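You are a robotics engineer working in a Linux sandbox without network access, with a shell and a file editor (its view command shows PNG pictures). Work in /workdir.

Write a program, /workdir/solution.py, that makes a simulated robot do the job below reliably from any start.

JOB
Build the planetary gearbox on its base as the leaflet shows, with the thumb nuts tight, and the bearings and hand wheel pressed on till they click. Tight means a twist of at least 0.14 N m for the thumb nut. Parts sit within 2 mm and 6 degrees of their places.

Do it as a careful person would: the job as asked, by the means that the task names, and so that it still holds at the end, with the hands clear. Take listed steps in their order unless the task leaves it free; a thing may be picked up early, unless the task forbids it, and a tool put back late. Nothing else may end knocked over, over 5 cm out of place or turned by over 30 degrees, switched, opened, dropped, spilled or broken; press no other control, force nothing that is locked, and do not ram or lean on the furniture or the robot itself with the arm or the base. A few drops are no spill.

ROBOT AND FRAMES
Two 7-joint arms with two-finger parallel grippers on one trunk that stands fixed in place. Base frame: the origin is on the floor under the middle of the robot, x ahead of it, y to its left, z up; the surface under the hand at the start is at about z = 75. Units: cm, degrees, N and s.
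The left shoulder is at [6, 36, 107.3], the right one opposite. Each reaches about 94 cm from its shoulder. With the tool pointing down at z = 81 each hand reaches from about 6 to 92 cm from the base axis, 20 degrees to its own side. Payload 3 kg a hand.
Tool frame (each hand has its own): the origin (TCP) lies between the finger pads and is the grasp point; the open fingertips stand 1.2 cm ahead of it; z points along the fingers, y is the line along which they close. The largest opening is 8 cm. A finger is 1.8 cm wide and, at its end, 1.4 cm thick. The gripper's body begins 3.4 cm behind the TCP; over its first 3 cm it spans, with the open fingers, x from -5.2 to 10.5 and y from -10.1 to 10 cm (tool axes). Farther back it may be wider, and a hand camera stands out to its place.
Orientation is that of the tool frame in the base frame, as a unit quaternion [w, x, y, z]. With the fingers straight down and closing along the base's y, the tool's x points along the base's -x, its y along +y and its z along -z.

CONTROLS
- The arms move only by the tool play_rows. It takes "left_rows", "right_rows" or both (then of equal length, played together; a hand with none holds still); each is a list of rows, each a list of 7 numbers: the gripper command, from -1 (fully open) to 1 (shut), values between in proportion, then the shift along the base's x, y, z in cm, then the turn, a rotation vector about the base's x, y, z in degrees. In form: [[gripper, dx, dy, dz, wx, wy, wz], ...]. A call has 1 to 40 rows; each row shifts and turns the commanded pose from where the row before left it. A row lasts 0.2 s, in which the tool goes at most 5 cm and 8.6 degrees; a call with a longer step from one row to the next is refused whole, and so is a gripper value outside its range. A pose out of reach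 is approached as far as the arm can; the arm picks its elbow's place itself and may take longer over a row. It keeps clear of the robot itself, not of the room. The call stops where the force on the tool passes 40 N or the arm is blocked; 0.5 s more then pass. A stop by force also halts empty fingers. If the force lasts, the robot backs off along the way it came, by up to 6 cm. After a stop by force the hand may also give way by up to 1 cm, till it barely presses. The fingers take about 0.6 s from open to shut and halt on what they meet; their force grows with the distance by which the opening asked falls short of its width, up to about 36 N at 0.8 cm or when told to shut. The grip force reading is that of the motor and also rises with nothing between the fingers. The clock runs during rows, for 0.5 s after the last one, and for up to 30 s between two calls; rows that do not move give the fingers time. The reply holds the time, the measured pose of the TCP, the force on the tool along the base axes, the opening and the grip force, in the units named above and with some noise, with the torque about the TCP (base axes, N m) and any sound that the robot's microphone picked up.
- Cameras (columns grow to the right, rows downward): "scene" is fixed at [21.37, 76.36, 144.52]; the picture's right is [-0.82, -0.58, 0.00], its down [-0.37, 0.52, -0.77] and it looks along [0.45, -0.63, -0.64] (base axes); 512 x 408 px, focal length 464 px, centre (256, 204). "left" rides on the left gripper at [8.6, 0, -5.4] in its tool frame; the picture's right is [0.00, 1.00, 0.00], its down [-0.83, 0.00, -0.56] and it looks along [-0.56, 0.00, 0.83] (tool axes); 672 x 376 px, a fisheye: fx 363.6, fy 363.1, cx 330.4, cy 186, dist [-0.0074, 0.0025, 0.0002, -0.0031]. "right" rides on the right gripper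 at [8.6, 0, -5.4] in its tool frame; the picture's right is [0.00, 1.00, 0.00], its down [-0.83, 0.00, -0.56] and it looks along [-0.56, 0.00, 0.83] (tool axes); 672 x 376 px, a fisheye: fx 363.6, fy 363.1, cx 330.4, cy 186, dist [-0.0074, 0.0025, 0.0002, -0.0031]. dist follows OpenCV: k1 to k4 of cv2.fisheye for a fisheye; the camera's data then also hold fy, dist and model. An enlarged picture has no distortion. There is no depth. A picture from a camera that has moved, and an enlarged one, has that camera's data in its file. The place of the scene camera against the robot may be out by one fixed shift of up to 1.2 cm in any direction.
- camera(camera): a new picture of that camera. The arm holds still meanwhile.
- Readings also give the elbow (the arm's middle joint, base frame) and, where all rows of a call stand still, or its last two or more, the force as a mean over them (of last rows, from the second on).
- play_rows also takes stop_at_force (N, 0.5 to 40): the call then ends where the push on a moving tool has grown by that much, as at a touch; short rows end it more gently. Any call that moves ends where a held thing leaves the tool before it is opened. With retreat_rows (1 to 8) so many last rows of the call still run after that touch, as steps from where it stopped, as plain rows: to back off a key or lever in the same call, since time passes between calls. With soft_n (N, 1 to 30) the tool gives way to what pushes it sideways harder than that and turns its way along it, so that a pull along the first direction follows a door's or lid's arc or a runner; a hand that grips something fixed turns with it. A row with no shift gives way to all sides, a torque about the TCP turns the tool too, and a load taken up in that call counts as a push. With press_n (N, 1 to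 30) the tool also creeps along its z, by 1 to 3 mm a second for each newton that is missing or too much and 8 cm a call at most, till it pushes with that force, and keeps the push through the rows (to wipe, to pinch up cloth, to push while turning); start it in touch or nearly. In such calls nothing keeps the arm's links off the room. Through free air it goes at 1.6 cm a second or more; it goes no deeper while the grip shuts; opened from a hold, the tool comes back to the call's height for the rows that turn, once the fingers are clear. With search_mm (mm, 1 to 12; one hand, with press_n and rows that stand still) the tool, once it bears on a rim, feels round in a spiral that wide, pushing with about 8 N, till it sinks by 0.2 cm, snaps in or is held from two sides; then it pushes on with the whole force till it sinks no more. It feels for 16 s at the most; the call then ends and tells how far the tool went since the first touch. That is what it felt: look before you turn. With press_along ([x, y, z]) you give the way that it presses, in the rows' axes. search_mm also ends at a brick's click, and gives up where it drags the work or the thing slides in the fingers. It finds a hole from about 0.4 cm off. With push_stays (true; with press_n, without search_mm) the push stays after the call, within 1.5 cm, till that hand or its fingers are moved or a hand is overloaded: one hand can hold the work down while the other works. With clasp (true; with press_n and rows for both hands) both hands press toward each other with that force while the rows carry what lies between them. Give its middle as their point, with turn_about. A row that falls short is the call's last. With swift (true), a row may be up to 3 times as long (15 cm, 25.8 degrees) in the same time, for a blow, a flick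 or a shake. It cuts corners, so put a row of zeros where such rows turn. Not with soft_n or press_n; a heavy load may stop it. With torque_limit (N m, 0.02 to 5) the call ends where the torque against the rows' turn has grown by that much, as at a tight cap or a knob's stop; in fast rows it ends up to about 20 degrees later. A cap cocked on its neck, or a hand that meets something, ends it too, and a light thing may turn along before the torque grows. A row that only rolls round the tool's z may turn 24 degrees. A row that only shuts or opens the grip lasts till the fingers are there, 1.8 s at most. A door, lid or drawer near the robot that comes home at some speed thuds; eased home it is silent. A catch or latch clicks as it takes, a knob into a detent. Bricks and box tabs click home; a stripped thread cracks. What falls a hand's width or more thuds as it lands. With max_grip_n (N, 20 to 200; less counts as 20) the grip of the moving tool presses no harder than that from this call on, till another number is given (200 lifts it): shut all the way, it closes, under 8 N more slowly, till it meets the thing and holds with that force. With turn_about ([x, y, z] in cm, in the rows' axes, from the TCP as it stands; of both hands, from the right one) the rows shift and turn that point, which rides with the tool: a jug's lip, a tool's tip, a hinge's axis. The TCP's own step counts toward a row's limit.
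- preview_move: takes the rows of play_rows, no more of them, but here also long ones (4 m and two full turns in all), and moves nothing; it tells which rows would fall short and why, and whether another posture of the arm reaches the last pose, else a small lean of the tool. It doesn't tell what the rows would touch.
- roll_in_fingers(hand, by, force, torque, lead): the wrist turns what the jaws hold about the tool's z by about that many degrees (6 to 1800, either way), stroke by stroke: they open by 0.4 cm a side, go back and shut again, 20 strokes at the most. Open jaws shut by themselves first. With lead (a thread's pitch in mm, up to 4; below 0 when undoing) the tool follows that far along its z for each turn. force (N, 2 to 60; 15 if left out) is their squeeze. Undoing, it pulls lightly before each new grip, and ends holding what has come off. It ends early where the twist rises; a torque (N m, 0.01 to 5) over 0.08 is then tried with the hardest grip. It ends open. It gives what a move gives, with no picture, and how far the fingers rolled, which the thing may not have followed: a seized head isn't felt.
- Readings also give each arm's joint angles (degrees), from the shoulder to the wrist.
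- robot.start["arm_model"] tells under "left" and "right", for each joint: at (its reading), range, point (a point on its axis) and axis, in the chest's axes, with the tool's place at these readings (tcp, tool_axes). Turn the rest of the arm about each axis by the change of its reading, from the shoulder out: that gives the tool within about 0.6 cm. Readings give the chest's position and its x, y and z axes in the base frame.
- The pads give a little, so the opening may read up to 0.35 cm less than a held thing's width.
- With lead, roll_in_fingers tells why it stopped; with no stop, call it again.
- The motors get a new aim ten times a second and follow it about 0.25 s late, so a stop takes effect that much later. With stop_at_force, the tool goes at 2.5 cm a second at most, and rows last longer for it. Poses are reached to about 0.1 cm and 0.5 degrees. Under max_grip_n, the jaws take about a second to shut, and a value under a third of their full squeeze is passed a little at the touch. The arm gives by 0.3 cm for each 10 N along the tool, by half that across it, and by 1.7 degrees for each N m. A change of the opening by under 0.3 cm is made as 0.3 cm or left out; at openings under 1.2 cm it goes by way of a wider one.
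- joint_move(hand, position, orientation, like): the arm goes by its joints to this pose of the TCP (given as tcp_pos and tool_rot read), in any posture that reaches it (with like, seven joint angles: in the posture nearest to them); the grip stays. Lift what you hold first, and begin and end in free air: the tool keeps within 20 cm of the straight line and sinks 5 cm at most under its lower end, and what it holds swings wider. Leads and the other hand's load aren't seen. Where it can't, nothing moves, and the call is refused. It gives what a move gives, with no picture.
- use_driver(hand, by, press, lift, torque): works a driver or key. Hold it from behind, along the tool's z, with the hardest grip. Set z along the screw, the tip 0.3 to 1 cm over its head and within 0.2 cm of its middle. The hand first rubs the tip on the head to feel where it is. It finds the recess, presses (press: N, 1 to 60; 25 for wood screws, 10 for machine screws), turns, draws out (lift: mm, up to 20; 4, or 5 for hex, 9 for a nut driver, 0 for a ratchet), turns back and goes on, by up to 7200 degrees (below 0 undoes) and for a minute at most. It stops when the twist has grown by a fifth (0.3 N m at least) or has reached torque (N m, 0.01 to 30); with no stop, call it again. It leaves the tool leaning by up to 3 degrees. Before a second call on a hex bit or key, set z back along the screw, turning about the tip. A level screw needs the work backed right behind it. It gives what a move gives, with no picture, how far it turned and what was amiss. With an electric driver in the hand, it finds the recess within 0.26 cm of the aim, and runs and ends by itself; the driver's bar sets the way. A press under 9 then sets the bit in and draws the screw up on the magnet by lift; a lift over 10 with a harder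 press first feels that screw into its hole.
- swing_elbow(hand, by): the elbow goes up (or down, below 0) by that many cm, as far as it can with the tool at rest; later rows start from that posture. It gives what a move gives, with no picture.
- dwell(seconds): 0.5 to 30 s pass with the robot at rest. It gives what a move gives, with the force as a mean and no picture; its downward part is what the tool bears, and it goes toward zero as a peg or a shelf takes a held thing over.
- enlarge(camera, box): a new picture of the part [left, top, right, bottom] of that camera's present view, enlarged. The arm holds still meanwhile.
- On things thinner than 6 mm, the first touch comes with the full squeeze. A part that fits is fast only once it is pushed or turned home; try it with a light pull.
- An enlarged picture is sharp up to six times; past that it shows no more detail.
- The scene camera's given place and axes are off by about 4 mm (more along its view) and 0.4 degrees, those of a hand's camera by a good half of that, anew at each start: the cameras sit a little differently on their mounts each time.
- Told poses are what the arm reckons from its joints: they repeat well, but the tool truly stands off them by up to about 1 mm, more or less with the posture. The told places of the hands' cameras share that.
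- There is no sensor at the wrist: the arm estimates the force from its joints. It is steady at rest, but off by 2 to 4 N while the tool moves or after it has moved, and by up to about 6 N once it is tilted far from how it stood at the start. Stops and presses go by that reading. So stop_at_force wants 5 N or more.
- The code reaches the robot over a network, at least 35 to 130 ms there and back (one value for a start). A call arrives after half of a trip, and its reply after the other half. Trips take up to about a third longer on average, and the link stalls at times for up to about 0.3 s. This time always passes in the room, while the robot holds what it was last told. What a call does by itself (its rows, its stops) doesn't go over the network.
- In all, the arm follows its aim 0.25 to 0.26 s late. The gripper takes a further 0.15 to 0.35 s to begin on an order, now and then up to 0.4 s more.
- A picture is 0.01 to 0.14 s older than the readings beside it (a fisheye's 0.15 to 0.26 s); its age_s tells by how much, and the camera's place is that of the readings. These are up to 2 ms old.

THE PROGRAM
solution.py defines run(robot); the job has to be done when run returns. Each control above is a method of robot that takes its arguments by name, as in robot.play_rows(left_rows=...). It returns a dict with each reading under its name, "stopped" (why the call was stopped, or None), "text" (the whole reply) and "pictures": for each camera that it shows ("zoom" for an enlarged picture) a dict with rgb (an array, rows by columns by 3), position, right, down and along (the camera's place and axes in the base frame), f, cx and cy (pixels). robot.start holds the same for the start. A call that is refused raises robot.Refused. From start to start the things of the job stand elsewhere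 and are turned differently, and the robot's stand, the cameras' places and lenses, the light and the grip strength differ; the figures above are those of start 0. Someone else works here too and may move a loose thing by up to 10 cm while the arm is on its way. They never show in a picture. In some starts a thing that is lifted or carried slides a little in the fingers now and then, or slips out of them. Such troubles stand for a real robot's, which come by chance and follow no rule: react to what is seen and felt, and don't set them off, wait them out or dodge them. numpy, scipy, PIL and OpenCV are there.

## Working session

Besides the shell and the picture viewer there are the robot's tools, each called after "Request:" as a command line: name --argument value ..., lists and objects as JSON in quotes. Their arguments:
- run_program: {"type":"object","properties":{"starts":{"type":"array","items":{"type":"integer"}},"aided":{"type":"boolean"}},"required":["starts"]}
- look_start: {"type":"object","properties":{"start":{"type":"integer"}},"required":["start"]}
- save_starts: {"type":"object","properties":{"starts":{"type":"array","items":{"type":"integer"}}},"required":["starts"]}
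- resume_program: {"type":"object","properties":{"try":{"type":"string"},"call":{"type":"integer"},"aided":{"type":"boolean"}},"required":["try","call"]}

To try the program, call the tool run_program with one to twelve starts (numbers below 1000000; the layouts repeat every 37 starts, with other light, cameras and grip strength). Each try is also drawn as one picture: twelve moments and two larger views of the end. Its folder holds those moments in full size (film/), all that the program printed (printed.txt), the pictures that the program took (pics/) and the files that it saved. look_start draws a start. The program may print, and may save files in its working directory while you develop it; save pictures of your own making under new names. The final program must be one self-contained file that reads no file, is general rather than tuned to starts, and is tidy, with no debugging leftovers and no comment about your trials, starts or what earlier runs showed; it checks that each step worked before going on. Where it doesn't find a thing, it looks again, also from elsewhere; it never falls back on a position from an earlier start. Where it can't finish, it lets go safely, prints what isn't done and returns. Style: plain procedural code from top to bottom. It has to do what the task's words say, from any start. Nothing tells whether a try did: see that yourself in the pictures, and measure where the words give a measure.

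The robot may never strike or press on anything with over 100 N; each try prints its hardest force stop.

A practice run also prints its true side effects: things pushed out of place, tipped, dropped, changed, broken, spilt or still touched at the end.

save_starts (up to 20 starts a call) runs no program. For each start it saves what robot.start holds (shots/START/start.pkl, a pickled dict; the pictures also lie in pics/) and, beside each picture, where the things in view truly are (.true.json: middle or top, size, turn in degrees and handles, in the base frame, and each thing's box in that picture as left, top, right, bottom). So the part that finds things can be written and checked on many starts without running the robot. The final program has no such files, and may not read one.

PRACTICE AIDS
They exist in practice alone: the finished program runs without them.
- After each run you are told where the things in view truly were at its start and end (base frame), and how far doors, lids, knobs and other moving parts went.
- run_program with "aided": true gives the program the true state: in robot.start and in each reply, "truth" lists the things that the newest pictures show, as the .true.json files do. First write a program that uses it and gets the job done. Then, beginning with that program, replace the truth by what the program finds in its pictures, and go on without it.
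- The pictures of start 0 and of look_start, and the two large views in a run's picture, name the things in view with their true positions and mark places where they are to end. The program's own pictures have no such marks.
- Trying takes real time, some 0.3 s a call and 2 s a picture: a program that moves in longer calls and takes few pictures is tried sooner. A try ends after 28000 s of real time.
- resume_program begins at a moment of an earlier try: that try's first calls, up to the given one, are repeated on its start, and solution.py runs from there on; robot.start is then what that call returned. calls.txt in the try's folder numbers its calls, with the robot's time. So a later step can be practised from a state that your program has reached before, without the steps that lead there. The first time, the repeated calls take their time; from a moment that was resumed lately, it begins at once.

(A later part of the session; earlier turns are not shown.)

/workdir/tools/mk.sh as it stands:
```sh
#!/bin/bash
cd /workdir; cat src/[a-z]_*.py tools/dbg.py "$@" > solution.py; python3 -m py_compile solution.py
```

```bash
cd /workdir; cat src/h_build.py
```

```text
# The leaflet's steps. Per step: the part; the height of its underside on the base where it first meets what guides it,
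# where it is let go, and where it is home; and the twist (degrees) that helps it in.
STEPS = [("bearing", 1.9, 1.58, 1.37, 0), ("output carrier", 2.3, 1.46, 1.43, 3),
         *[("planet", 4.45, 3.36, 3.33, 3)] * 3, ("ring gear", 8.9, 3.36, 3.35, 0.5), ("sun gear", 4.57, 3.36, 3.34, 6),
         ("upper carrier", 5.65, 4.62, 4.6, 6), ("spacer ring", 8.9, 4.56, 4.55, 0.5),
         *[("planet", 6.72, 5.64, 5.61, 3)] * 3, ("ring gear", 8.9, 5.66, 5.67, 0.5), ("input gear", 6.85, 5.64, 5.6, 6),
         ("cover", 9.75, 6.86, 6.86, 0.5), ("bearing", 9.75, 7.56, 7.36, 0),
         *[("thumb nut", 8.9, 8.48, 7.87, 0)] * 3, ("hand wheel", 9.75, 8.7, 8.5, 0)]
TURNING = ("output carrier", "upper carrier", "planet", "sun gear", "input gear")
FASTENED = ("bearing", "thumb nut", "hand wheel")
PITCH, STROKE = 0.1, 240


def last_of(job, *kinds):
    return [part for part in job.stack if part["kind"] in kinds][-1]


def seat_of(job, number):
    """Where the middle of the underside of that step's part is when it is home."""
    kind, _, _, height, _ = STEPS[number]
    place = job.base["p"]
    if kind == "thumb nut":
        place = place + toward(yaw_of(job.base) + 120 * number, STUD_RING)
    if kind == "planet":
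        carrier = last_of(job, "output carrier", "upper carrier")
        place = carrier["p"] + toward(yaw_of(carrier) + 120 * number, PIN_RING)
    return np.array([*place[:2], job.base["p"][2] + height])


def goal_of(job):
    """The pose in which to let go of the next part, from how the base and the gears on it stand."""
    kind, _, height, home, _ = STEPS[len(job.stack)]
    first_stud, place = yaw_of(job.base), seat_of(job, len(job.stack)) + (height - home) * UP
    if kind == "output carrier":
        return thing(kind, place, first_stud + 5)
    if kind == "upper carrier":
        # Of the four ways onto the sun's square, those with the pins near the studs leave room to grip the planets.
        square = yaw_of(last_of(job, "sun gear"))
        return thing(kind, place, square) | dict(turns=[a for a in (0, 90, 180, 270) if abs(wrap(square + a - first_stud, 120)) < 32])
    if kind == "planet":
        # A planet rolls in the ring: it turns back by twice the carrier's angle.
        carrier = last_of(job, "output carrier", "upper carrier")
        return thing(kind, place, first_stud - 2 * (yaw_of(carrier) - first_stud))
    if kind in ("sun gear", "input gear"):
        planets = [part for part in job.stack if part["kind"] == "planet"][-3:]
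        phases = [2 * bearing_of(planet["p"] - place) - yaw_of(planet) for planet in planets]
        return thing(kind, place, np.degrees(np.angle(np.exp(9j * np.radians(phases)).sum())) / 9) | dict(turns=range(0, 360, 40))
    return thing(kind, place, first_stud) | dict(centred=kind == "thumb nut")


def look_at_base(job, hand):
    """Measures the base from where the hand is, and gives the picture."""
    top = job.stack[-1]["p"][2] + 1 if job.stack else job.base["p"][2] + 2
    view = look(job, hand, np.array([*job.base["p"][:2], top]), 5.2)
    base = fit([view], job.base, job.stack + view["carried"], rise=0.1, reach=0.3)
    if base["score"] < 0.6:
        base = max(base, find_base(job, view, 2, range(-27, 28, 3)), key=lambda seen: seen["score"])
    if base["score"] < 0.45:
        job.stale = job.base_lost = True
        raise Setback("the base is not where it was")
    shift_base(job, base)
    return view


def look_at_stack(job, hand):
    """Measures the base, and the parts on top that are free to turn."""
    view = look_at_base(job, hand)
    for part in job.stack[-5:]:
        if part["kind"] in TURNING:
            seen = fit([view], part, neighbours(job, part) + view["carried"], slide=0.1, rise=0.02)
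            if seen["score"] > 0.55:
                part.update(seen)
    return view


def viewing_yaw(job, yaw):
    """The nearest yaw at which no stud stands between the camera and the gears."""
    from_gap = wrap(yaw - yaw_of(job.base), 120)
    return yaw - from_gap + np.clip(from_gap, -25, 25)


def base_spot(job, hand):
    """The nearest place for the base at which the hand reaches all its studs and it is clear of other things."""
    things = np.vstack([job.clutter, *map(surface_of, job.trays + job.loose)])
    spots = [job.base["p"] + toward(angle, length) for angle in range(120, 241, 10) for length in np.arange(0, 12, 0.5)]
    return min(spots, key=lambda spot: np.linalg.norm(spot - job.base["p"]) + 5 * max(distance_from(job, hand, spot) - 75.2, 0)
               + 8 * max(job.front + 7 - spot[0], 0) + max(8.6 - np.linalg.norm((things - spot)[:, :2], axis=1).min(), 0) ** 2)


def hover(job, hand, side=0):
    """Brings the empty hand to where it sees the gearbox."""
    yaw = viewing_yaw(job, outward_yaw(job, hand, job.base["p"]) + side)
    call_on(job, hand)
    travel(job, hand, job.base["p"] + 13.5 * UP + toward(yaw, -1), yaw)
    if job.now[hand + "_gripper_width"] < 4.5:
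        set_jaws(job, hand, 5)


def draw_base_in(job):
    """Pulls the base by a stud to where a hand reaches straight down on all of it."""
    hand = hands_for(job, job.base["p"], 200)[0]
    arm = job.arms[hand]
    goal = base_spot(job, hand)
    if np.linalg.norm(goal - job.base["p"]) < 1:
        return
    hover(job, hand)
    look_at_base(job, hand)
    way = goal - job.base["p"]
    angle = bearing_of(way) + wrap(yaw_of(job.base) - bearing_of(way), 120)
    stud = job.base["p"] + toward(angle, STUD_RING)
    tips = min(max([5.6] + [part["p"][2] + height_of(part) + 0.2 - stud[2] for part in job.stack]), 8.4)
    set_jaws(job, hand, 3)
    travel(job, hand, stud + 12 * UP, wrap(angle - 180))
    if not glide(job, hand, stud + (tips + TIP) * UP, pace=0.5, stop_at_force=9) or set_jaws(job, hand, 0) < 0.2:
        set_jaws(job, hand, 3)
        raise Setback("the fingers did not close on a stud")
    start, job.stale = arm.p, True
    glide(job, hand, start + way, pace=0.5, stop_at_force=20)
    shift_base(job, job.base | dict(p=job.base["p"] + (arm.p - start) * [1, 1, 0]))
    set_jaws(job, hand, 3)
    hover(job, hand)
    look_at_base(job, hand)


def line_up(job, hand):
    """Brings the held part to rest right over what guides it. Gives its goal as last measured."""
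    _, entry, height, _, _ = STEPS[len(job.stack)]
    place, yaw = hold_pose(job, hand, goal_of(job))
    level = safe_height(job, hand)
    travel(job, hand, [*place[:2], level], viewing_yaw(job, yaw), job.arms[hand].grip.lean, level)
    look_at_stack(job, hand)
    measure_held(job, hand)
    if not aim_at(job, hand, goal_of(job)):
        raise Setback("there is no room for the fingers on the gearbox")
    carry_to(job, hand, goal_of(job), miss(job, hand, goal_of(job))[2])
    carry_to(job, hand, goal_of(job), entry - height + 0.6, pace=0.8, stop_at_force=12)
    rest(job, hand)
    look_at_base(job, hand)
    measure_held(job, hand)
    goal = goal_of(job)
    for _ in range(3):
        carry_to(job, hand, goal, entry - height + 0.35, pace=1.2)
        carry_to(job, hand, goal, entry - height + 0.2, pace=0.08)
        rest(job, hand)
        if np.linalg.norm(miss(job, hand, goal)[:2]) < 0.03:
            break
    return goal


def wiggle(job, hand, radius, twist):
    """A small circle of the tool, with a twist to and fro."""
    phase = np.linspace(0, 4 * np.pi, 25)
    swell = np.minimum(1, np.minimum(phase, phase[::-1]) / 1.5)[:, None]
    path = swell * np.column_stack([radius * np.cos(phase), radius * np.sin(phase), np.zeros((25, 3)), twist * np.sin(1.5 * phase)])
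    if play(job, hand, np.diff(path, axis=0))["stopped"]:
        rest(job, hand)


def insert(job, hand, goal):
    """Lowers the held part to its goal, and works it in where it sticks."""
    for radius in (0.08, 0.14, 0.2, None):
        carry_to(job, hand, goal, pace=0.08 if miss(job, hand, goal)[2] < 2 else 0.16, stop_at_force=14)
        if miss(job, hand, goal)[2] > 0.15:
            measure_held(job, hand)
        short = miss(job, hand, goal)[2]
        if short < 0.15:
            return
        if radius:
            carry_to(job, hand, goal, max(short - 0.3, 0), pace=0.15)
            wiggle(job, hand, radius, STEPS[len(job.stack)][4])
    raise Setback(f"the {goal['kind']} did not go in")


def measure_seat(job, hand):
    """Measures the newest part, and tells how far above home it is; infinity if it is not seen at its place."""
    part = job.stack[-1]
    view, others = look_at_stack(job, hand), neighbours(job, part)
    seat = seat_of(job, len(job.stack) - 1)
    seen = max((fit([view], part | dict(p=seat + rise * UP), others, slide=0.04, rise=0.3, tilt=1, reach=0.25)
                for rise in (0, 0.3, 0.6, 1.0)), key=lambda trial: trial["score"])
    if seen["score"] < 0.4:
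        return np.inf
    part.update(seen)
    return part["p"][2] - seat[2]


def press_home(job, hand, part):
    """Pushes the part straight down with the fingertips till it clicks."""
    arm, clicks = job.arms[hand], job.clicks
    # Shut fingers bear on the first bearing's near side and on the wheel; the input shaft needs a gap between them.
    opening, offset = (0, 0.65) if len(job.stack) == 1 else (1.3 * (part["kind"] == "bearing"), 0)
    outward = outward_yaw(job, hand, part["p"])
    yaw = outward + wrap(yaw_of(job.base) + 180 - outward, 120)
    place = np.array([*job.base["p"][:2], part["p"][2] + height_of(part) + TIP]) - toward(yaw, offset)
    set_jaws(job, hand, opening)
    travel(job, hand, place + 0.5 * UP, yaw, 0, max(arm.p[2], 86))
    start, side = force_on(job, hand), np.zeros(2)
    for depth in (0.7, 0.4, *[0.2] * 12):
        reply = play(job, hand, [[*side / 2, -depth / 2, 0, 0, 0]] * 2 + [[0] * 6] * 2)
        if reply["stopped"] or job.clicks > clicks:
            break
        side = (force_on(job, hand) - start)[:2] * 0.015
    rest(job, hand)
    glide(job, hand, [*arm.p[:2], max(86.0, place[2] + 2)], pace=1.5)
    if job.clicks == clicks:
        raise Setback(f"the {part['kind']} did not click")


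def twist_on(job, hand):
    """The mean twist (N m) that the nut bears over a few more small turns, with the hardest grip."""
    set_jaws(job, hand, 0)
    play(job, hand, [[0, 0, -0.1, 0, 0, 0]])
    twists = []
    for _ in range(5):
        spin(job, hand, -6)
        twists.append(job.now[hand + "_moment"][2])
    return np.mean(twists)


def tighten(job, hand, nut):
    """Runs the nut down with a light grip, which slips before the base turns, till it bears the twist of a tight one."""
    arm, seat = job.arms[hand], seat_of(job, len(job.stack) - 1)
    place, first = seat + (0.8 + TIP) * UP, outward_yaw(job, hand, seat) + YAW_RANGE[hand][1] - 10
    set_jaws(job, hand, 2.9)
    travel(job, hand, place + 2 * UP, first, 0, arm.p[2])
    if not glide(job, hand, place, pace=0.3, stop_at_force=9):
        raise Setback("the fingers met something beside the thumb nut")
    strokes = max(round((nut["p"][2] - seat[2]) / PITCH * 360 / STROKE), 0)
    for stroke in range(1, strokes + 6):
        if set_jaws(job, hand, 1.75) < 1.85:
            set_jaws(job, hand, 2.9)
            raise Setback("the fingers did not close on the thumb nut")
        spin(job, hand, -STROKE)
        tight = stroke >= strokes and twist_on(job, hand) > 0.2
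        set_jaws(job, hand, 2.9)
        if tight:
            rest(job, hand)
            return glide(job, hand, [*arm.p[:2], CRUISE], pace=1.0)
        spin(job, hand, first - arm.yaw)
        if stroke >= strokes:
            play(job, hand, [[0, 0, 0.1, 0, 0, 0]])
    raise Setback("the thumb nut did not get tight")


def place_next(job):
    """Fetches the next part and puts it on."""
    hand = fetch(job, goal_of(job))
    arm, goal = job.arms[hand], line_up(job, hand)
    insert(job, hand, goal)
    if goal["kind"] == "thumb nut":
        carry_to(job, hand, goal, -0.15, pace=0.08)
        spin(job, hand, -60)
        rest(job, hand)
    job.stack.append(let_go(job, hand) | dict(home=False))
    if goal["kind"] not in FASTENED:
        travel(job, hand, arm.p, viewing_yaw(job, arm.yaw), arm.lean, arm.p[2])
        job.stack[-1]["home"] = measure_seat(job, hand) < 0.2


def inspect(job, hand):
    """How far above home the newest part is, seen from as many sides as it takes."""
    for side in (0, -60, 60):
        hover(job, hand, side)
        high = measure_seat(job, hand)
        if high < np.inf:
            break
    return high


def bring_home(job):
    """Makes the newest part fast. One that does not sit at its place counts as loose again."""
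    hand, part = hands_for(job, job.base["p"], 200)[0], job.stack[-1]
    high = inspect(job, hand)
    if part["kind"] == "thumb nut" and high < 0.85:
        tighten(job, hand, part)
        if 0.15 < inspect(job, hand) < np.inf:
            raise Setback("the thumb nut is not down on the cover")
    elif part["kind"] in FASTENED and high < 0.85:
        press_home(job, hand, part)
        inspect(job, hand)
    elif high > 0.2:
        job.stack.pop()
        job.stale = high == np.inf
        job.loose.append(part)
        raise Setback(f"the {part['kind']} does not sit at its place")
    part["home"] = True


def next_move(job):
    """Does the next thing that the job needs."""
    uncalibrated = [hand for hand in ("right", "left") if not job.arms[hand].calibrated]
    if job.stale:
        survey(job)
    elif uncalibrated:
        calibrate(job, uncalibrated[0])
        job.stale = len(uncalibrated) == 1
    elif not job.base_near and holder(job):
        put_away(job, holder(job))
    elif not job.base_near:
        draw_base_in(job)
        job.base_near = True
    elif job.stack and not job.stack[-1]["home"]:
        bring_home(job)
    else:
        place_next(job)


def back_off(job):
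    """Lifts the hands straight out of the work."""
    for hand, arm in job.arms.items():
        rest(job, hand)
        if arm.p[2] < CRUISE:
            glide(job, hand, within_reach(job, hand, np.array([*arm.p[:2], CRUISE]), arm.yaw, arm.lean), pace=1.0)


def steps_done(job):
    return sum(part["home"] for part in job.stack)


def attempt(job, action, *arguments):
    """Tells whether the action went through without a setback."""
    try:
        action(job, *arguments)
        return True
    except (Setback, job.robot.Refused) as reason:
        print("Setback:", reason)
        return False


def build(job):
    setbacks = [0] * (len(STEPS) + 1)
    while steps_done(job) < len(STEPS) and max(setbacks) < 8:
        if not attempt(job, next_move):
            setbacks[steps_done(job)] += 1
            attempt(job, back_off)
    if holder(job):
        attempt(job, put_away, holder(job))
    for hand in SIDES:
        attempt(job, park, hand)
    missing = [step[0] for step in STEPS[steps_done(job):]]
    print("Not fitted: " + ", ".join(missing) if missing else "The gearbox is built.")


def run(robot):
    build(new_job(robot))
```

```bash
cd /workdir; cat src/a_shapes.py src/b_vision.py
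```

```text
from types import SimpleNamespace

import cv2
import numpy as np
from scipy.spatial.transform import Rotation

TABLE, TRAY = 75.0, 75.4
STUD_RING, PIN_RING = 3.6, 1.62
THIRDS = (0.0, 120.0, 240.0)
PAINTS = {"ground": (112, 112, 104), "steel": (130, 130, 127), "black": (25, 25, 24), "white": (180, 180, 168),
          "yellow": (200, 170, 40), "orange": (175, 70, 18), "red": (160, 20, 25), "blue": (35, 70, 165),
          "green": (40, 115, 45), "teal": (20, 110, 105), "purple": (75, 35, 135), "brass": (170, 120, 35),
          "rubber": (25, 25, 24)}
PAINT_NUMBER = {name: i for i, name in enumerate(PAINTS)}


def turn(angle, axis="z"):
    return Rotation.from_euler(axis, angle, degrees=True).as_matrix()


def toward(angle, length=1.0):
    return length * np.array([np.cos(np.radians(angle)), np.sin(np.radians(angle)), 0.0])


def bearing_of(vector):
    return float(np.degrees(np.arctan2(vector[1], vector[0])))


def wrap(angle, period=360.0):
    return (angle + period / 2) % period - period / 2


def circle(radius, centre=(0, 0), corners=48):
    a = np.arange(corners) * 2 * np.pi / corners
    return np.stack([centre[0] + radius * np.cos(a), centre[1] + radius * np.sin(a)], 1)


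def rectangle(x, y, centre=(0, 0)):
    return np.array([[x, -y], [x, y], [-x, y], [-x, -y]]) / 2 + centre


def rosette(half, count):
    """An outline of `count` like sectors; `half` gives the upper half of the one on the x axis."""
    half = np.array(half, float)
    sector = np.vstack([half[::-1] * [1, -1], half])
    return np.vstack([sector @ turn(360 * i / count)[:2, :2].T for i in range(count)])


def prism(outline, foot, top, paint, holes=(), chamfer=0.0, marks="tfcl", relief=0.0):
    """An upright solid. marks: which edges to trust (top, foot, crease, limb)."""
    loops = [outline] + [hole[::-1] for hole in holes]
    points, normals = [], []
    for loop in loops:
        side = np.roll(loop, -1, 0) - loop
        length = np.linalg.norm(side, axis=1)
        ends = np.cumsum(length)
        count = max(20, int(ends[-1] / (0.05 + ends[-1] / 400)))
        along = (np.arange(count) + 0.5) * ends[-1] / count
        k = np.searchsorted(ends, along)
        unit = side[k] / length[k, None]
        points.append(loop[k] + unit * (along - ends[k] + length[k])[:, None])
        normals.append(unit[:, ::-1] * [1, -1])
    return dict(loops=loops, points=points, normals=normals, foot=foot, top=top, paint=PAINT_NUMBER[paint],
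                chamfer=chamfer, marks=marks, relief=relief)


def lugged(radius=2.98, lug=0.7):
    cap = [(STUD_RING + lug * np.cos(a), lug * np.sin(a)) for a in np.radians(np.arange(7.5, 90, 15))]
    arc = [(radius * np.cos(a), radius * np.sin(a)) for a in np.linspace(np.arcsin(lug / radius), np.radians(57.5), 10)]
    return rosette(cap + arc, 3)


def posts(ring, radius, foot, top, paint, chamfer=0.0, marks="tl"):
    return [prism(circle(radius, toward(a, ring), 24), foot, top, paint, (), chamfer, marks) for a in THIRDS]


GEAR = rosette([(0.95, 0.058), (0.869, 0.098), (0.788, 0.131), (0.707, 0.138), (0.607, 0.13), (0.592, 0.18)], 9)
RING_TEETH = rosette([(2.625, 0.07), (2.495, 0.118), (2.36, 0.17), (2.3, 0.19)], 27)
LUG_HOLES = [circle(0.325, toward(a, STUD_RING), 24) for a in THIRDS]
SHAPES = {
    "base": [prism(rectangle(10.95, 11.95), 0, 0.8, "steel", (), 0.04, "tc"),
             prism(lugged(), 0.8, 1.38, "black", marks="tfl"),
             prism(circle(2.4), 1.38, 1.9, "black", [circle(1.52)], 0.03, "tcl"),
             *posts(STUD_RING, 0.69, 0.8, 3.3, "black", marks="tfl"), *posts(STUD_RING, 0.293, 3.3, 8.87, "steel", 0.1)],
    "bearing": [prism(circle(1.5), 0, 0.9, "steel", [circle(1.257)], 0.03, "tfc", 0.03),
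                prism(circle(0.782), 0, 0.9, "steel", [circle(0.495)], 0.03, "tc"),
                prism(circle(1.257), 0, 0.85, "rubber", [circle(0.782)], marks="")],
    "output carrier": [prism(circle(0.48), 0, 0.9, "white", marks=""),
                       prism(circle(2.25, corners=64), 0.9, 1.89, "white", (), 0.06),
                       *posts(PIN_RING, 0.25, 1.89, 2.98, "steel", 0.08)],
    "upper carrier": [prism(circle(2.25, corners=64), 0, 1.02, "green", [rectangle(0.94, 0.94)], 0.1, relief=0.04),
                      *posts(PIN_RING, 0.25, 1.02, 2.08, "steel", 0.08)],
    "planet": [prism(GEAR, 0, 1.21, "yellow", [circle(0.262, corners=24)], 0.11, relief=0.04)],
    "sun gear": [prism(GEAR, 0, 1.27, "orange", (), 0.1, relief=0.04),
                 prism(rectangle(0.89, 0.89), 1.27, 2.28, "orange", (), 0.11)],
    "input gear": [prism(GEAR, 0, 1.2, "red", (), 0.1, relief=0.04),
                   prism(circle(0.48), 1.2, 4.1, "red", (), 0.1, "tl")],
    "ring gear": [prism(lugged(), 0, 1.2, "blue", [RING_TEETH] + LUG_HOLES, 0.1, relief=0.04)],
    "spacer ring": [prism(lugged(), 0, 1.12, "white", [circle(2.626, corners=64)] + LUG_HOLES, 0.07, relief=0.04)],
    "cover": [prism(lugged(), 0, 1.02, "teal", [circle(1.51)] + LUG_HOLES, 0.1, relief=0.04),
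              prism(circle(1.51), 0, 0.46, "teal", [circle(0.64)], marks="t")],
    "thumb nut": [prism(circle(1.067), 0, 1.4, "black", [circle(0.473)], 0.03, "tfl"),
                  prism(circle(0.473), 0, 1.4, "brass", [circle(0.33)], marks="tc")],
    "hand wheel": [prism(circle(1.48), 0, 1.77, "purple", (), 0.03)],
    "tray": [prism(rectangle(20.4, 33.5), 0, 1.0, "steel", [rectangle(19.6, 32.7)], marks="t")],
    "stand": [prism(circle(0.7), 0, 0.9, "steel")],
    "finger": [prism(rectangle(1.9, 1.5, (0, 0.71)), -0.03, 1.9, "black", marks=""),
               prism(rectangle(2.1, 2.2, (0, 1.35)), 1.9, 3.0, "black", marks=""),
               prism(rectangle(2.3, 2.2, (0, 2.1)), 3.0, 4.6, "white", marks="")],
}
SYMMETRY = {"base": 360, "output carrier": 120, "upper carrier": 360, "planet": 40, "sun gear": 360, "input gear": 40,
            "ring gear": 120, "spacer ring": 120, "cover": 120, "tray": 180}
LOOKALIKE = {"base": 120, "upper carrier": 120, "sun gear": 40}


CHROMA_AXES = np.array([[1, -1, 0], [1, 1, -2]]) / np.array([[2 ** 0.5], [6 ** 0.5]])
PAINT_CHROMA = np.array([CHROMA_AXES @ c / (np.mean(c) + 20) for c in PAINTS.values()])


def thing(kind, place, yaw=0.0):
    """A part's pose: p is the middle of its underside, R its axes."""
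    return dict(kind=kind, p=np.array(place, float), R=turn(yaw))


def yaw_of(part):
    return bearing_of(part["R"][:, 0])


def project(view, points):
    q = (points - view["eye"]) @ view["axes"].T
    return q[..., :2] / np.maximum(q[..., 2:], 0.5) * view["f"] + view["centre"]


def gradients(view, blur):
    """Gradients of brightness and two colour channels, each relative to the local brightness."""
    if blur not in view["gradients"]:
        rgb = view["rgb"].astype(np.float32)
        level = cv2.GaussianBlur(rgb.mean(2), (0, 0), 4 + blur) + 20
        channels = cv2.GaussianBlur(rgb @ np.vstack([[1 / 3] * 3, CHROMA_AXES]).T.astype(np.float32), (0, 0), blur)
        gain = 2.5 * (blur + 0.7) / 8 / level[..., None]
        view["gradients"][blur] = [cv2.Sobel(channels, cv2.CV_32F, 1 - i, i) * gain for i in (0, 1)]
    return view["gradients"][blur]


def render(view, parts):
    """Per pixel: the height of the nearest surface, its paint, and the number of its part (0: none)."""
    slices = []
    for number, part in enumerate(parts, 1):
        for solid in SHAPES[part["kind"]]:
            flat = np.vstack(solid["loops"]) @ part["R"][:, :2].T + part["p"]
            cuts = np.cumsum([len(loop) for loop in solid["loops"]])[:-1]
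            heights = np.linspace(solid["foot"], solid["top"], int((solid["top"] - solid["foot"]) / 0.07) + 2)
            pixels = project(view, flat + heights[:, None, None] * part["R"][:, 2])
            pixels = np.clip(pixels * 8, -1e5, 1e5).round().astype(np.int32)
            for z, loops in zip(heights, pixels):
                slices.append((part["p"][2] + z, solid["paint"], number, np.split(loops, cuts)))
    slices.sort(key=lambda s: s[0])
    index = np.zeros(view["rgb"].shape[:2], np.int32)
    for i, s in enumerate(slices, 1):
        cv2.fillPoly(index, s[3], i, shift=3)
    return index, np.array([(0, 0, 0)] + [s[:3] for s in slices])


def outline_points(view, part):
    """Points on the part's edges as this view would see them, with each edge's way and its outward way."""
    eye = (view["eye"] - part["p"]) @ part["R"]
    found = []
    up = np.array([0.0, 0.0, 1.0])
    for number, solid in enumerate(SHAPES[part["kind"]]):
        c = solid["chamfer"]
        for loop, (p, n) in enumerate(zip(solid["points"], solid["normals"])):
            facing = ((eye[:2] - p) * n).sum(1)
            flat = (-facing > eye[2] - solid["top"]) * 1.0
            p, n = np.pad(p, ((0, 0), (0, 1))), np.pad(n, ((0, 0), (0, 1)))
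            way = np.cross(up, n)
            edges = {"t": (facing < 0, p - c * n * flat[:, None] + np.outer(solid["top"] - c + c * flat, up), n + up / 2),
                     "c": (facing > 0, p + (solid["top"] - c) * up, n),
                     "f": (facing > 0, p + (solid["foot"] + solid["relief"]) * up, n - up / 2)}
            for mark, (chosen, points, outward) in edges.items():
                if mark in solid["marks"]:
                    tag = np.tile([number, loop, "tfcl".index(mark)], (chosen.sum(), 1))
                    found.append(np.hstack([points[chosen], way[chosen], outward[chosen], tag]))
            if "l" in solid["marks"] and loop == 0:
                heights = np.arange(solid["foot"] + 0.12, solid["top"] - c - 0.03, 0.1)
                for i in np.flatnonzero(facing * np.roll(facing, -1) < 0):
                    j = (i + 1) % len(p)
                    side = np.cross(up, eye - p[i])
                    side *= np.sign(side @ (n[i] + n[j])) / np.linalg.norm(side)
                    at = p[i] if (p[i] - p[j]) @ side > 0 else p[j]
                    found.append(np.hstack([at + np.outer(heights, up), np.tile([*up, *side, number, 0, 3], (len(heights), 1))]))
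    found = np.vstack(found)
    return found[:, :3] @ part["R"].T + part["p"], found[:, 3:6] @ part["R"].T, found[:, 6:9] @ part["R"].T, found[:, 9:].astype(int)


def backdrop(view, others):
    return render(view, [*others, *view["fingers"]])


def visible_edges(view, part, behind):
    """The part's edge points that nothing in the backdrop hides, with the colour step expected across each."""
    points, way, outward, tag = outline_points(view, part)
    pixel = project(view, points)
    along = project(view, points + 0.01 * way) - pixel
    normal = along[:, ::-1] * [1, -1] / (np.linalg.norm(along, axis=1, keepdims=True) + 1e-9)
    normal *= np.where(((project(view, points + 0.01 * outward) - pixel) * normal).sum(1) < 0, -1, 1)[:, None]
    scale = view["f"] / np.linalg.norm(part["p"] - view["eye"])
    size = np.array(view["rgb"].shape[1::-1])
    beside = np.clip(pixel + normal * (1.5 + 0.05 * scale) * [[[-1]], [[1]]], 0, size - 1).round().astype(int)
    own, rest = [table[index[beside[..., 1], beside[..., 0]]] for index, table in (render(view, [part]), behind)]
    inner, outer = np.where(own[..., :1] >= rest[..., :1], own, rest * [1, 1, 0])
    level = (points - part["p"]) @ part["R"][:, 2] + part["p"][2]
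    crease = tag[:, 2] == 2
    seen = (inner[:, 2] == 1) & (inner[:, 0] < level + np.where(tag[:, 2] % 2, 0.45, 0.15))
    seen &= (outer[:, 0] < level + np.where(crease, 0.1, 0.02)) & (pixel > 4).all(1) & (pixel < size - 5).all(1)
    colour = PAINT_CHROMA[outer[:, 1].astype(int)] - PAINT_CHROMA[inner[:, 1].astype(int)]
    amount = np.linalg.norm(colour, axis=1, keepdims=True)
    colour = np.where(amount > 0.3, colour / (amount + 1e-9), 0)
    slope = np.stack([((project(view, points + d) - pixel) * normal).sum(1) for d in 1e-3 * np.eye(3)], 1) * 1e3
    weight = np.where(crease & (amount[:, 0] <= 0.3) & (inner[:, 1] == outer[:, 1]), 0.35, 1.0)
    edges = dict(points=points, pixel=pixel, normal=normal, colour=colour, slope=slope, weight=weight, tag=tag, outward=outward)
    return {name: value[seen] for name, value in edges.items()} | {"scale": scale}


def edge_strength(view, edges, pixels, blur):
    """How strongly the picture shows each edge at the given pixels (points by trials by 2)."""
    g, h = [cv2.remap(slope, pixels.astype(np.float32), None, cv2.INTER_LINEAR) for slope in gradients(view, blur)]
    nx, ny = edges["normal"].T[:, :, None, None].astype(np.float32)
    colour = edges["colour"].astype(np.float32)
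    across, along = [np.where(colour.any(1)[:, None], np.einsum("ptc,pc->pt", step[..., 1:], colour),
                              np.sqrt(np.einsum("ptc,ptc->pt", step, step))) for step in (g * nx + h * ny, h * nx - g * ny)]
    return across - 0.5 * np.abs(along)


def measure_edges(view, edges, reach):
    """For each edge point: how far along its normal the picture's edge lies (pixels), and a weight."""
    span = max(3.0, reach * edges["scale"])
    trials = np.linspace(-span, span, 2 * int(min(span, 20)) + 3)
    strength = edge_strength(view, edges, edges["pixel"][:, None] + trials[:, None] * edges["normal"][:, None],
                             1.2 if span < 25 else 2.5)
    peak = (strength[:, 1:-1] >= strength[:, :-2]) & (strength[:, 1:-1] > strength[:, 2:])
    k = 1 + np.argmax(peak * strength[:, 1:-1] * (1 - 0.6 * (trials[1:-1] / span) ** 2), 1)
    a, b, c = [strength[np.arange(len(k)), k + i] for i in (-1, 0, 1)]
    offset = trials[k] + np.clip((a - c) / (2 * (a - 2 * b + c) - 1e-9), -0.5, 0.5) * (trials[1] - trials[0])
    return offset, edges["weight"] * peak.any(1) * np.clip((b - 0.04) / 0.25, 0, 1)


def robust_solve(rows, offsets, weights, width, spread, drift):
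    """Least squares that ignores offsets far beyond `width`; the unknowns stay about `spread` from -drift."""
    x = np.zeros(rows.shape[1])
    stiffness = 1 / np.array(spread, float) ** 2
    for factor in (4, 2, 1.4, 1, 1, 1):
        w = weights / (1 + ((offsets - rows @ x) / (factor * width)) ** 2) ** 2 / width ** 2 / 8
        x = np.linalg.solve(rows.T @ (rows * w[:, None]) + np.diag(stiffness), rows.T @ (w * offsets) - stiffness * drift)
    return x


def pose_rows(edges, part):
    return np.hstack([edges["slope"], np.cross(edges["points"] - part["p"], edges["slope"]) * np.pi / 180])


def moved(part, step):
    return part | dict(p=part["p"] + step[:3], R=Rotation.from_rotvec(step[3:], degrees=True).as_matrix() @ part["R"])


def fit(views, part, others=(), slide=1.0, rise=0.01, tilt=0.01, reach=0.15):
    """Draws the part's model onto the pictures' edges. Its score is the share of edges that were found."""
    drift = np.zeros(6)
    spread = [slide, slide, rise, tilt, tilt, 20 if part["kind"] in SYMMETRY else 0.01]
    backdrops = [backdrop(view, others) for view in views]
    for reach in (reach, reach * 0.7, 0.08, 0.06, 0.05):
        table = []
        for view, behind in zip(views, backdrops):
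            edges = visible_edges(view, part, behind)
            if len(edges["pixel"]) >= 15:
                offsets, weights = measure_edges(view, edges, reach)
                lengths = np.column_stack([pose_rows(edges, part), offsets, np.ones_like(offsets)]) / edges["scale"]
                table.append(np.column_stack([lengths, weights, edges["weight"]]))
        if not table:
            return part | dict(score=0.0)
        table = np.vstack(table)
        rows, (offsets, pixel, weights, trust) = table[:, :6], table[:, 6:].T
        step = robust_solve(rows, offsets, weights, np.maximum(reach / 3, 0.8 * pixel), spread, drift)
        part, drift = moved(part, step), drift + step
    near = np.abs(offsets - rows @ step) < np.maximum(0.03, 1.2 * pixel)
    return part | dict(score=float((np.minimum(2 * weights, trust) * near).sum() / trust.sum()))


def search(view, part, others=(), span=0.6, turns=(0,), step=0.08):
    """The part's best place on a level grid round its present one, at the best of the given turns."""
    line = np.arange(-round(span / step), round(span / step) + 1) * step
    shifts = np.array([(x, y, 0) for x in line for y in line])
    best, behind = part | dict(score=0.0), backdrop(view, others)
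    for angle in turns:
        trial = part | dict(R=turn(angle) @ part["R"])
        edges = visible_edges(view, trial, behind)
        if len(edges["pixel"]) < 15:
            continue
        blur = float(np.clip(round(0.5 * step * edges["scale"]), 1, 6))
        chosen = np.linspace(0, len(edges["pixel"]) - 1, 220).astype(int)
        edges = {name: value[chosen] for name, value in edges.items() if name != "scale"}
        strength = edge_strength(view, edges, project(view, edges["points"][:, None] + shifts), blur)
        scores = edges["weight"] @ np.tanh(np.maximum(strength, 0) / 0.3) / edges["weight"].sum()
        if scores.max() > best["score"]:
            best = trial | dict(p=part["p"] + shifts[scores.argmax()], score=float(scores.max()))
    return best


def likeliest_turn(view, part, others):
    """Teeth, pins and studs look alike at several turns; the square that goes with them tells which one it is."""
    if part["kind"] not in LOOKALIKE:
        return part
    trials = [part | dict(R=part["R"] @ turn(angle)) for angle in range(0, 360, LOOKALIKE[part["kind"]])]
    best = max(trials, key=lambda trial: search(view, trial, others, 0, step=0.03)["score"])
    return fit([view], best, others, reach=0.1)


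def match(view, part, others, span):
    """Looks for the part within `span` of where it is thought to be, at any turn."""
    period = LOOKALIKE.get(part["kind"], SYMMETRY.get(part["kind"], 1))
    found = search(view, part, others, span, np.arange(0, period, 5), max(0.08, span / 8))
    return likeliest_turn(view, fit([view], found, others), others)
```

```bash
cd /workdir; cat src/c_detect.py; tools/mk.sh; wc solution.py; ls runs; du -sh runs; df -h /workdir | tail -1
```

```text
CELL = 0.25
GRID = np.dstack(np.meshgrid(np.arange(44, 108, CELL), np.arange(-72, 76, CELL), indexing="ij"))
# Per paint: its hue, how far the hue may be off, and the least saturation.
HUES = {"yellow": (47, 14, 0.58), "orange": (17, 8, 0.65), "red": (0, 9, 0.65), "blue": (225, 20, 0.45),
        "green": (123, 25, 0.42), "teal": (175, 20, 0.5), "purple": (266, 20, 0.45), "brass": (35, 15, 0.45)}
# Per part: how many there are, and the patch it makes: paint, inner and outer radius, height.
KIT = {"base": (1, "black", 0, 3.0, 1.6), "bearing": (2, "rubber", 0.75, 1.3, 0.85),
       "output carrier": (1, "white", 0, 2.25, 1.5), "upper carrier": (1, "green", 0, 2.25, 0.6),
       "planet": (6, "yellow", 0, 0.9, 0.8), "sun gear": (1, "orange", 0, 0.9, 1.0), "input gear": (1, "red", 0, 0.9, 0.9),
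       "ring gear": (2, "blue", 2.2, 3.1, 0.7), "spacer ring": (1, "white", 2.5, 3.1, 0.7), "cover": (1, "teal", 0, 3.0, 0.6),
       "thumb nut": (3, "black", 0, 1.1, 0.8), "hand wheel": (1, "purple", 0, 1.5, 1.0)}


def disc(radius):
    reach = int(np.ceil(radius))
    return (np.hypot(*np.mgrid[-reach:reach + 1, -reach:reach + 1]) <= radius).astype(np.uint8)


def grown(mask, radius):
    return cv2.distanceTransform((~mask).astype(np.uint8), cv2.DIST_L2, 5) <= radius


def table_scale(view):
    """Pixels to a cm on the table, in the middle of the picture."""
    return view["f"] * -view["axes"][2, 2] / (view["eye"][2] - TABLE)


def layers(view):
    """Where the picture shows each paint, edges, and bare table or tray; "open" is where no finger is in the way."""
    if "layers" not in view:
        smooth = cv2.GaussianBlur(view["rgb"], (0, 0), 1)
        hue, saturation, value = cv2.cvtColor(smooth.astype(np.float32) / 255, cv2.COLOR_RGB2HSV).transpose(2, 0, 1)
        usual = cv2.medianBlur(smooth.max(2), 151) / 255
        level = np.log(cv2.GaussianBlur(value, (0, 0), 1) + 0.06)
        steepness = np.hypot(cv2.Sobel(level, -1, 1, 0), cv2.Sobel(level, -1, 0, 1)) / 8 * table_scale(view)
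        found = {paint: (np.abs(wrap(hue - middle)) < off) & (saturation > least) & (value > 0.25 * usual)
                 for paint, (middle, off, least) in HUES.items()}
        found["black"] = (value < 0.45 * usual) & (value * saturation < 0.15 * usual)
        found["rubber"] = (value < 0.75 * cv2.morphologyEx(value, cv2.MORPH_CLOSE, disc(0.4 * table_scale(view)))) & (
            value < 0.8 * usual) & (value * saturation < 0.2 * usual)
        found["white"] = (value > 1.13 * usual) & (saturation < 0.2)
        found["clutter"] = (value < 0.45 * usual) | (saturation > 0.55)
        found["bare"] = (steepness < 0.6) & ~found["clutter"]
        warmth = (smooth @ [1.0, 1.0, -2.0]) / (smooth.sum(2) + 10.0) * ~found["clutter"]
        nearby = [cv2.GaussianBlur(layer.astype(np.float32), (0, 0), 25) for layer in (warmth, ~found["clutter"])]
        found["warmth"] = np.clip((warmth - nearby[0] / (nearby[1] + 0.01)) / 0.03, -1, 1) * ~found["clutter"]
        found["open"] = ~grown(backdrop(view, view["carried"])[0] > 0, 22)
        view["layers"] = {name: layer * found["open"] for name, layer in found.items()}
    return view["layers"]


def on_grid(view, picture, height):
    """The picture as it falls on the grid's cells at the given height."""
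    pixels = project(view, np.dstack([GRID, np.full(GRID.shape[:2], height)])).astype(np.float32)
    return cv2.remap(picture.astype(np.float32), pixels, None, cv2.INTER_LINEAR)


def mosaic(views, pictures, height):
    """One picture for each view, put together on the grid, each cell from the nearest camera that sees it."""
    distances = [np.linalg.norm(GRID - view["eye"][:2], axis=2) + 1e3 * (on_grid(view, layers(view)["open"], height) < 0.99)
                 for view in views]
    return np.choose(np.argmin(distances, 0), [on_grid(view, picture, height) for view, picture in zip(views, pictures)])


def peaks(response, least, apart):
    """The grid cells at which the response has its peaks, the highest first."""
    cells = np.argwhere((response > least) & (response >= cv2.dilate(response, disc(3))))
    chosen = []
    for cell in cells[np.argsort(-response[tuple(cells.T)])]:
        if all(np.linalg.norm(cell - other) * CELL > apart for other in chosen):
            chosen.append(cell)
    return [tuple(cell) for cell in chosen]


def find_front_edge(views):
    """The x at which the table begins."""
    bare = mosaic(views, [layers(view)["bare"] for view in views], TABLE)
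    seen = mosaic(views, [layers(view)["open"] for view in views], TABLE)
    return float(GRID[np.argmax(bare.sum(1) / (seen.sum(1) + 1) > 0.6), 0, 0])


def find_trays(views):
    """The trays, which are bluer than the table round them."""
    warmth = mosaic(views, [layers(view)["warmth"] for view in views], TABLE + 0.7)
    offsets = np.dstack(np.mgrid[-88:89, -88:89]) * CELL
    best, angles = np.zeros_like(warmth), np.zeros_like(warmth)
    for angle in range(-90, 90):
        outside = (np.abs(offsets @ turn(angle)[:2, :2]) - [10.5, 17.0]).max(2)
        kernel = outside * np.exp(-(outside / 0.7) ** 2)
        kernel = np.where(kernel > 0, kernel / kernel[kernel > 0].sum(), kernel / -kernel[kernel < 0].sum())
        response = cv2.filter2D(warmth, -1, kernel, borderType=cv2.BORDER_CONSTANT)
        angles[response > best] = angle
        best = np.maximum(best, response)
    return [thing("tray", [*GRID[cell], TABLE], angles[cell]) for cell in peaks(best, 0.6, 19)[:2]]


def floor_at(trays, place):
    return TRAY if any((np.abs((place[:2] - tray["p"][:2]) @ tray["R"][:2, :2]) < [10.0, 16.55]).all() for tray in trays) else TABLE


def patches(view, kind, front):
    """Places on the table where the picture has a patch of the part's paint and size."""
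    count, paint, inner, outer, height = KIT[kind]
    radius = np.hypot(*np.mgrid[-24:25, -24:25]) * CELL
    body = (radius >= inner) & (radius <= outer)
    around = ((radius > 1.3 * outer + 0.5) & (radius < 1.3 * outer + 1.5)) | (radius < inner - 1)
    response = cv2.filter2D(on_grid(view, layers(view)[paint], TRAY + height), -1, body / body.sum() - around / around.sum())
    cells = peaks(response * (GRID[..., 0] > front) * (GRID[..., 0] < 100), 0.25, 1.5 * outer)
    return [GRID[cell] for cell in cells[:count + (2 if outer > 2 else 8)]]


def paint_agreement(view, part, others):
    """Near 1 where the part's paint fills its shape in the picture, and ends at its outline."""
    masks, paint = layers(view), KIT[part["kind"]][1]
    index, table = render(view, [part, *others])
    shape = (table[:, 2] == 1)[index]
    scale = view["f"] / np.linalg.norm(part["p"] - view["eye"])
    around = grown(shape, 0.6 * scale) & ~grown(shape, 0.25 * scale)
    painted = shape & (table[:, 1] == PAINT_NUMBER[paint])[index]
    agreement = masks[paint][painted].sum() / (painted.sum() + 1) - masks[paint][around].sum() / (around.sum() + 1)
    if part["kind"] == "thumb nut":
        core = grown(shape & (table[:, 1] == PAINT_NUMBER["brass"])[index], 2)
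        agreement *= min(1, 0.3 + 5 * masks["brass"][core].sum() / (core.sum() + 1))
    return float(agreement)


def find_parts(views, wanted, trays, front, known=()):
    """Finds in wide pictures up to wanted[kind] parts of each kind, apart from the known ones."""
    sightings = []
    for view in views:
        for kind in wanted:
            for place in patches(view, kind, front):
                if all(np.linalg.norm(place - other["p"][:2]) > KIT[other["kind"]][3] for other in known):
                    part = match(view, thing(kind, [*place, floor_at(trays, place)]), trays, 0.5 + KIT[kind][3] / 6)
                    sightings.append(part | dict(score=part["score"] * paint_agreement(view, part, trays)))
    parts = []
    for part in sorted(sightings, key=lambda p: -p["score"]):
        apart = all(np.linalg.norm((part["p"] - other["p"])[:2]) > KIT[part["kind"]][3] + KIT[other["kind"]][3] - 0.6 for other in parts)
        if part["score"] > 0.22 and apart and sum(other["kind"] == part["kind"] for other in parts) < wanted[part["kind"]]:
            parts.append(part)
    return parts


def map_table(views, things, front):
    """Which cells are bare once the given things are away, and points on top of all else that lies about."""
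    shapes = [render(view, things)[0] > 0 for view in views]
    explained = [grown(shape, 0.7 * table_scale(view)) for view, shape in zip(views, shapes)]
    on_table = GRID[..., 0] > front
    bare = mosaic(views, [layers(view)["bare"] | mask for view, mask in zip(views, explained)], TRAY) > 0.5
    clutter = mosaic(views, [layers(view)["clutter"] & ~mask for view, mask in zip(views, explained)], TRAY) > 0.5
    clutter = cv2.morphologyEx((clutter & on_table).astype(np.uint8), cv2.MORPH_CLOSE, disc(2))
    depth = cv2.distanceTransform(clutter, cv2.DIST_L2, 5) * CELL
    return bare & on_table, np.dstack([GRID, TABLE + np.clip(3 * depth - 1, 0.7, 4.5)])[depth > 0]
 1609  9704 79636 solution.py
002_start1
003_start0
004_start0
005_start0
006_start0
007_start0
008_start0
009_start0
010_start0
011_start0
012_start0
013_start1
013_start10
013_start11
013_start12
013_start2
013_start3
013_start4
013_start5
013_start6
013_start7
013_start8
013_start9
014_start0
014_start10
014_start13
014_start14
014_start15
014_start16
014_start17
014_start18
014_start19
014_start4
014_start6
014_start9
015_start0
015_start14
015_start6
016_start6
017_start6
018_start6
019_start6
020_start6
021_start6
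022_start6
549M	runs
/dev/vda        252G  2.1G   80G   3% /
```

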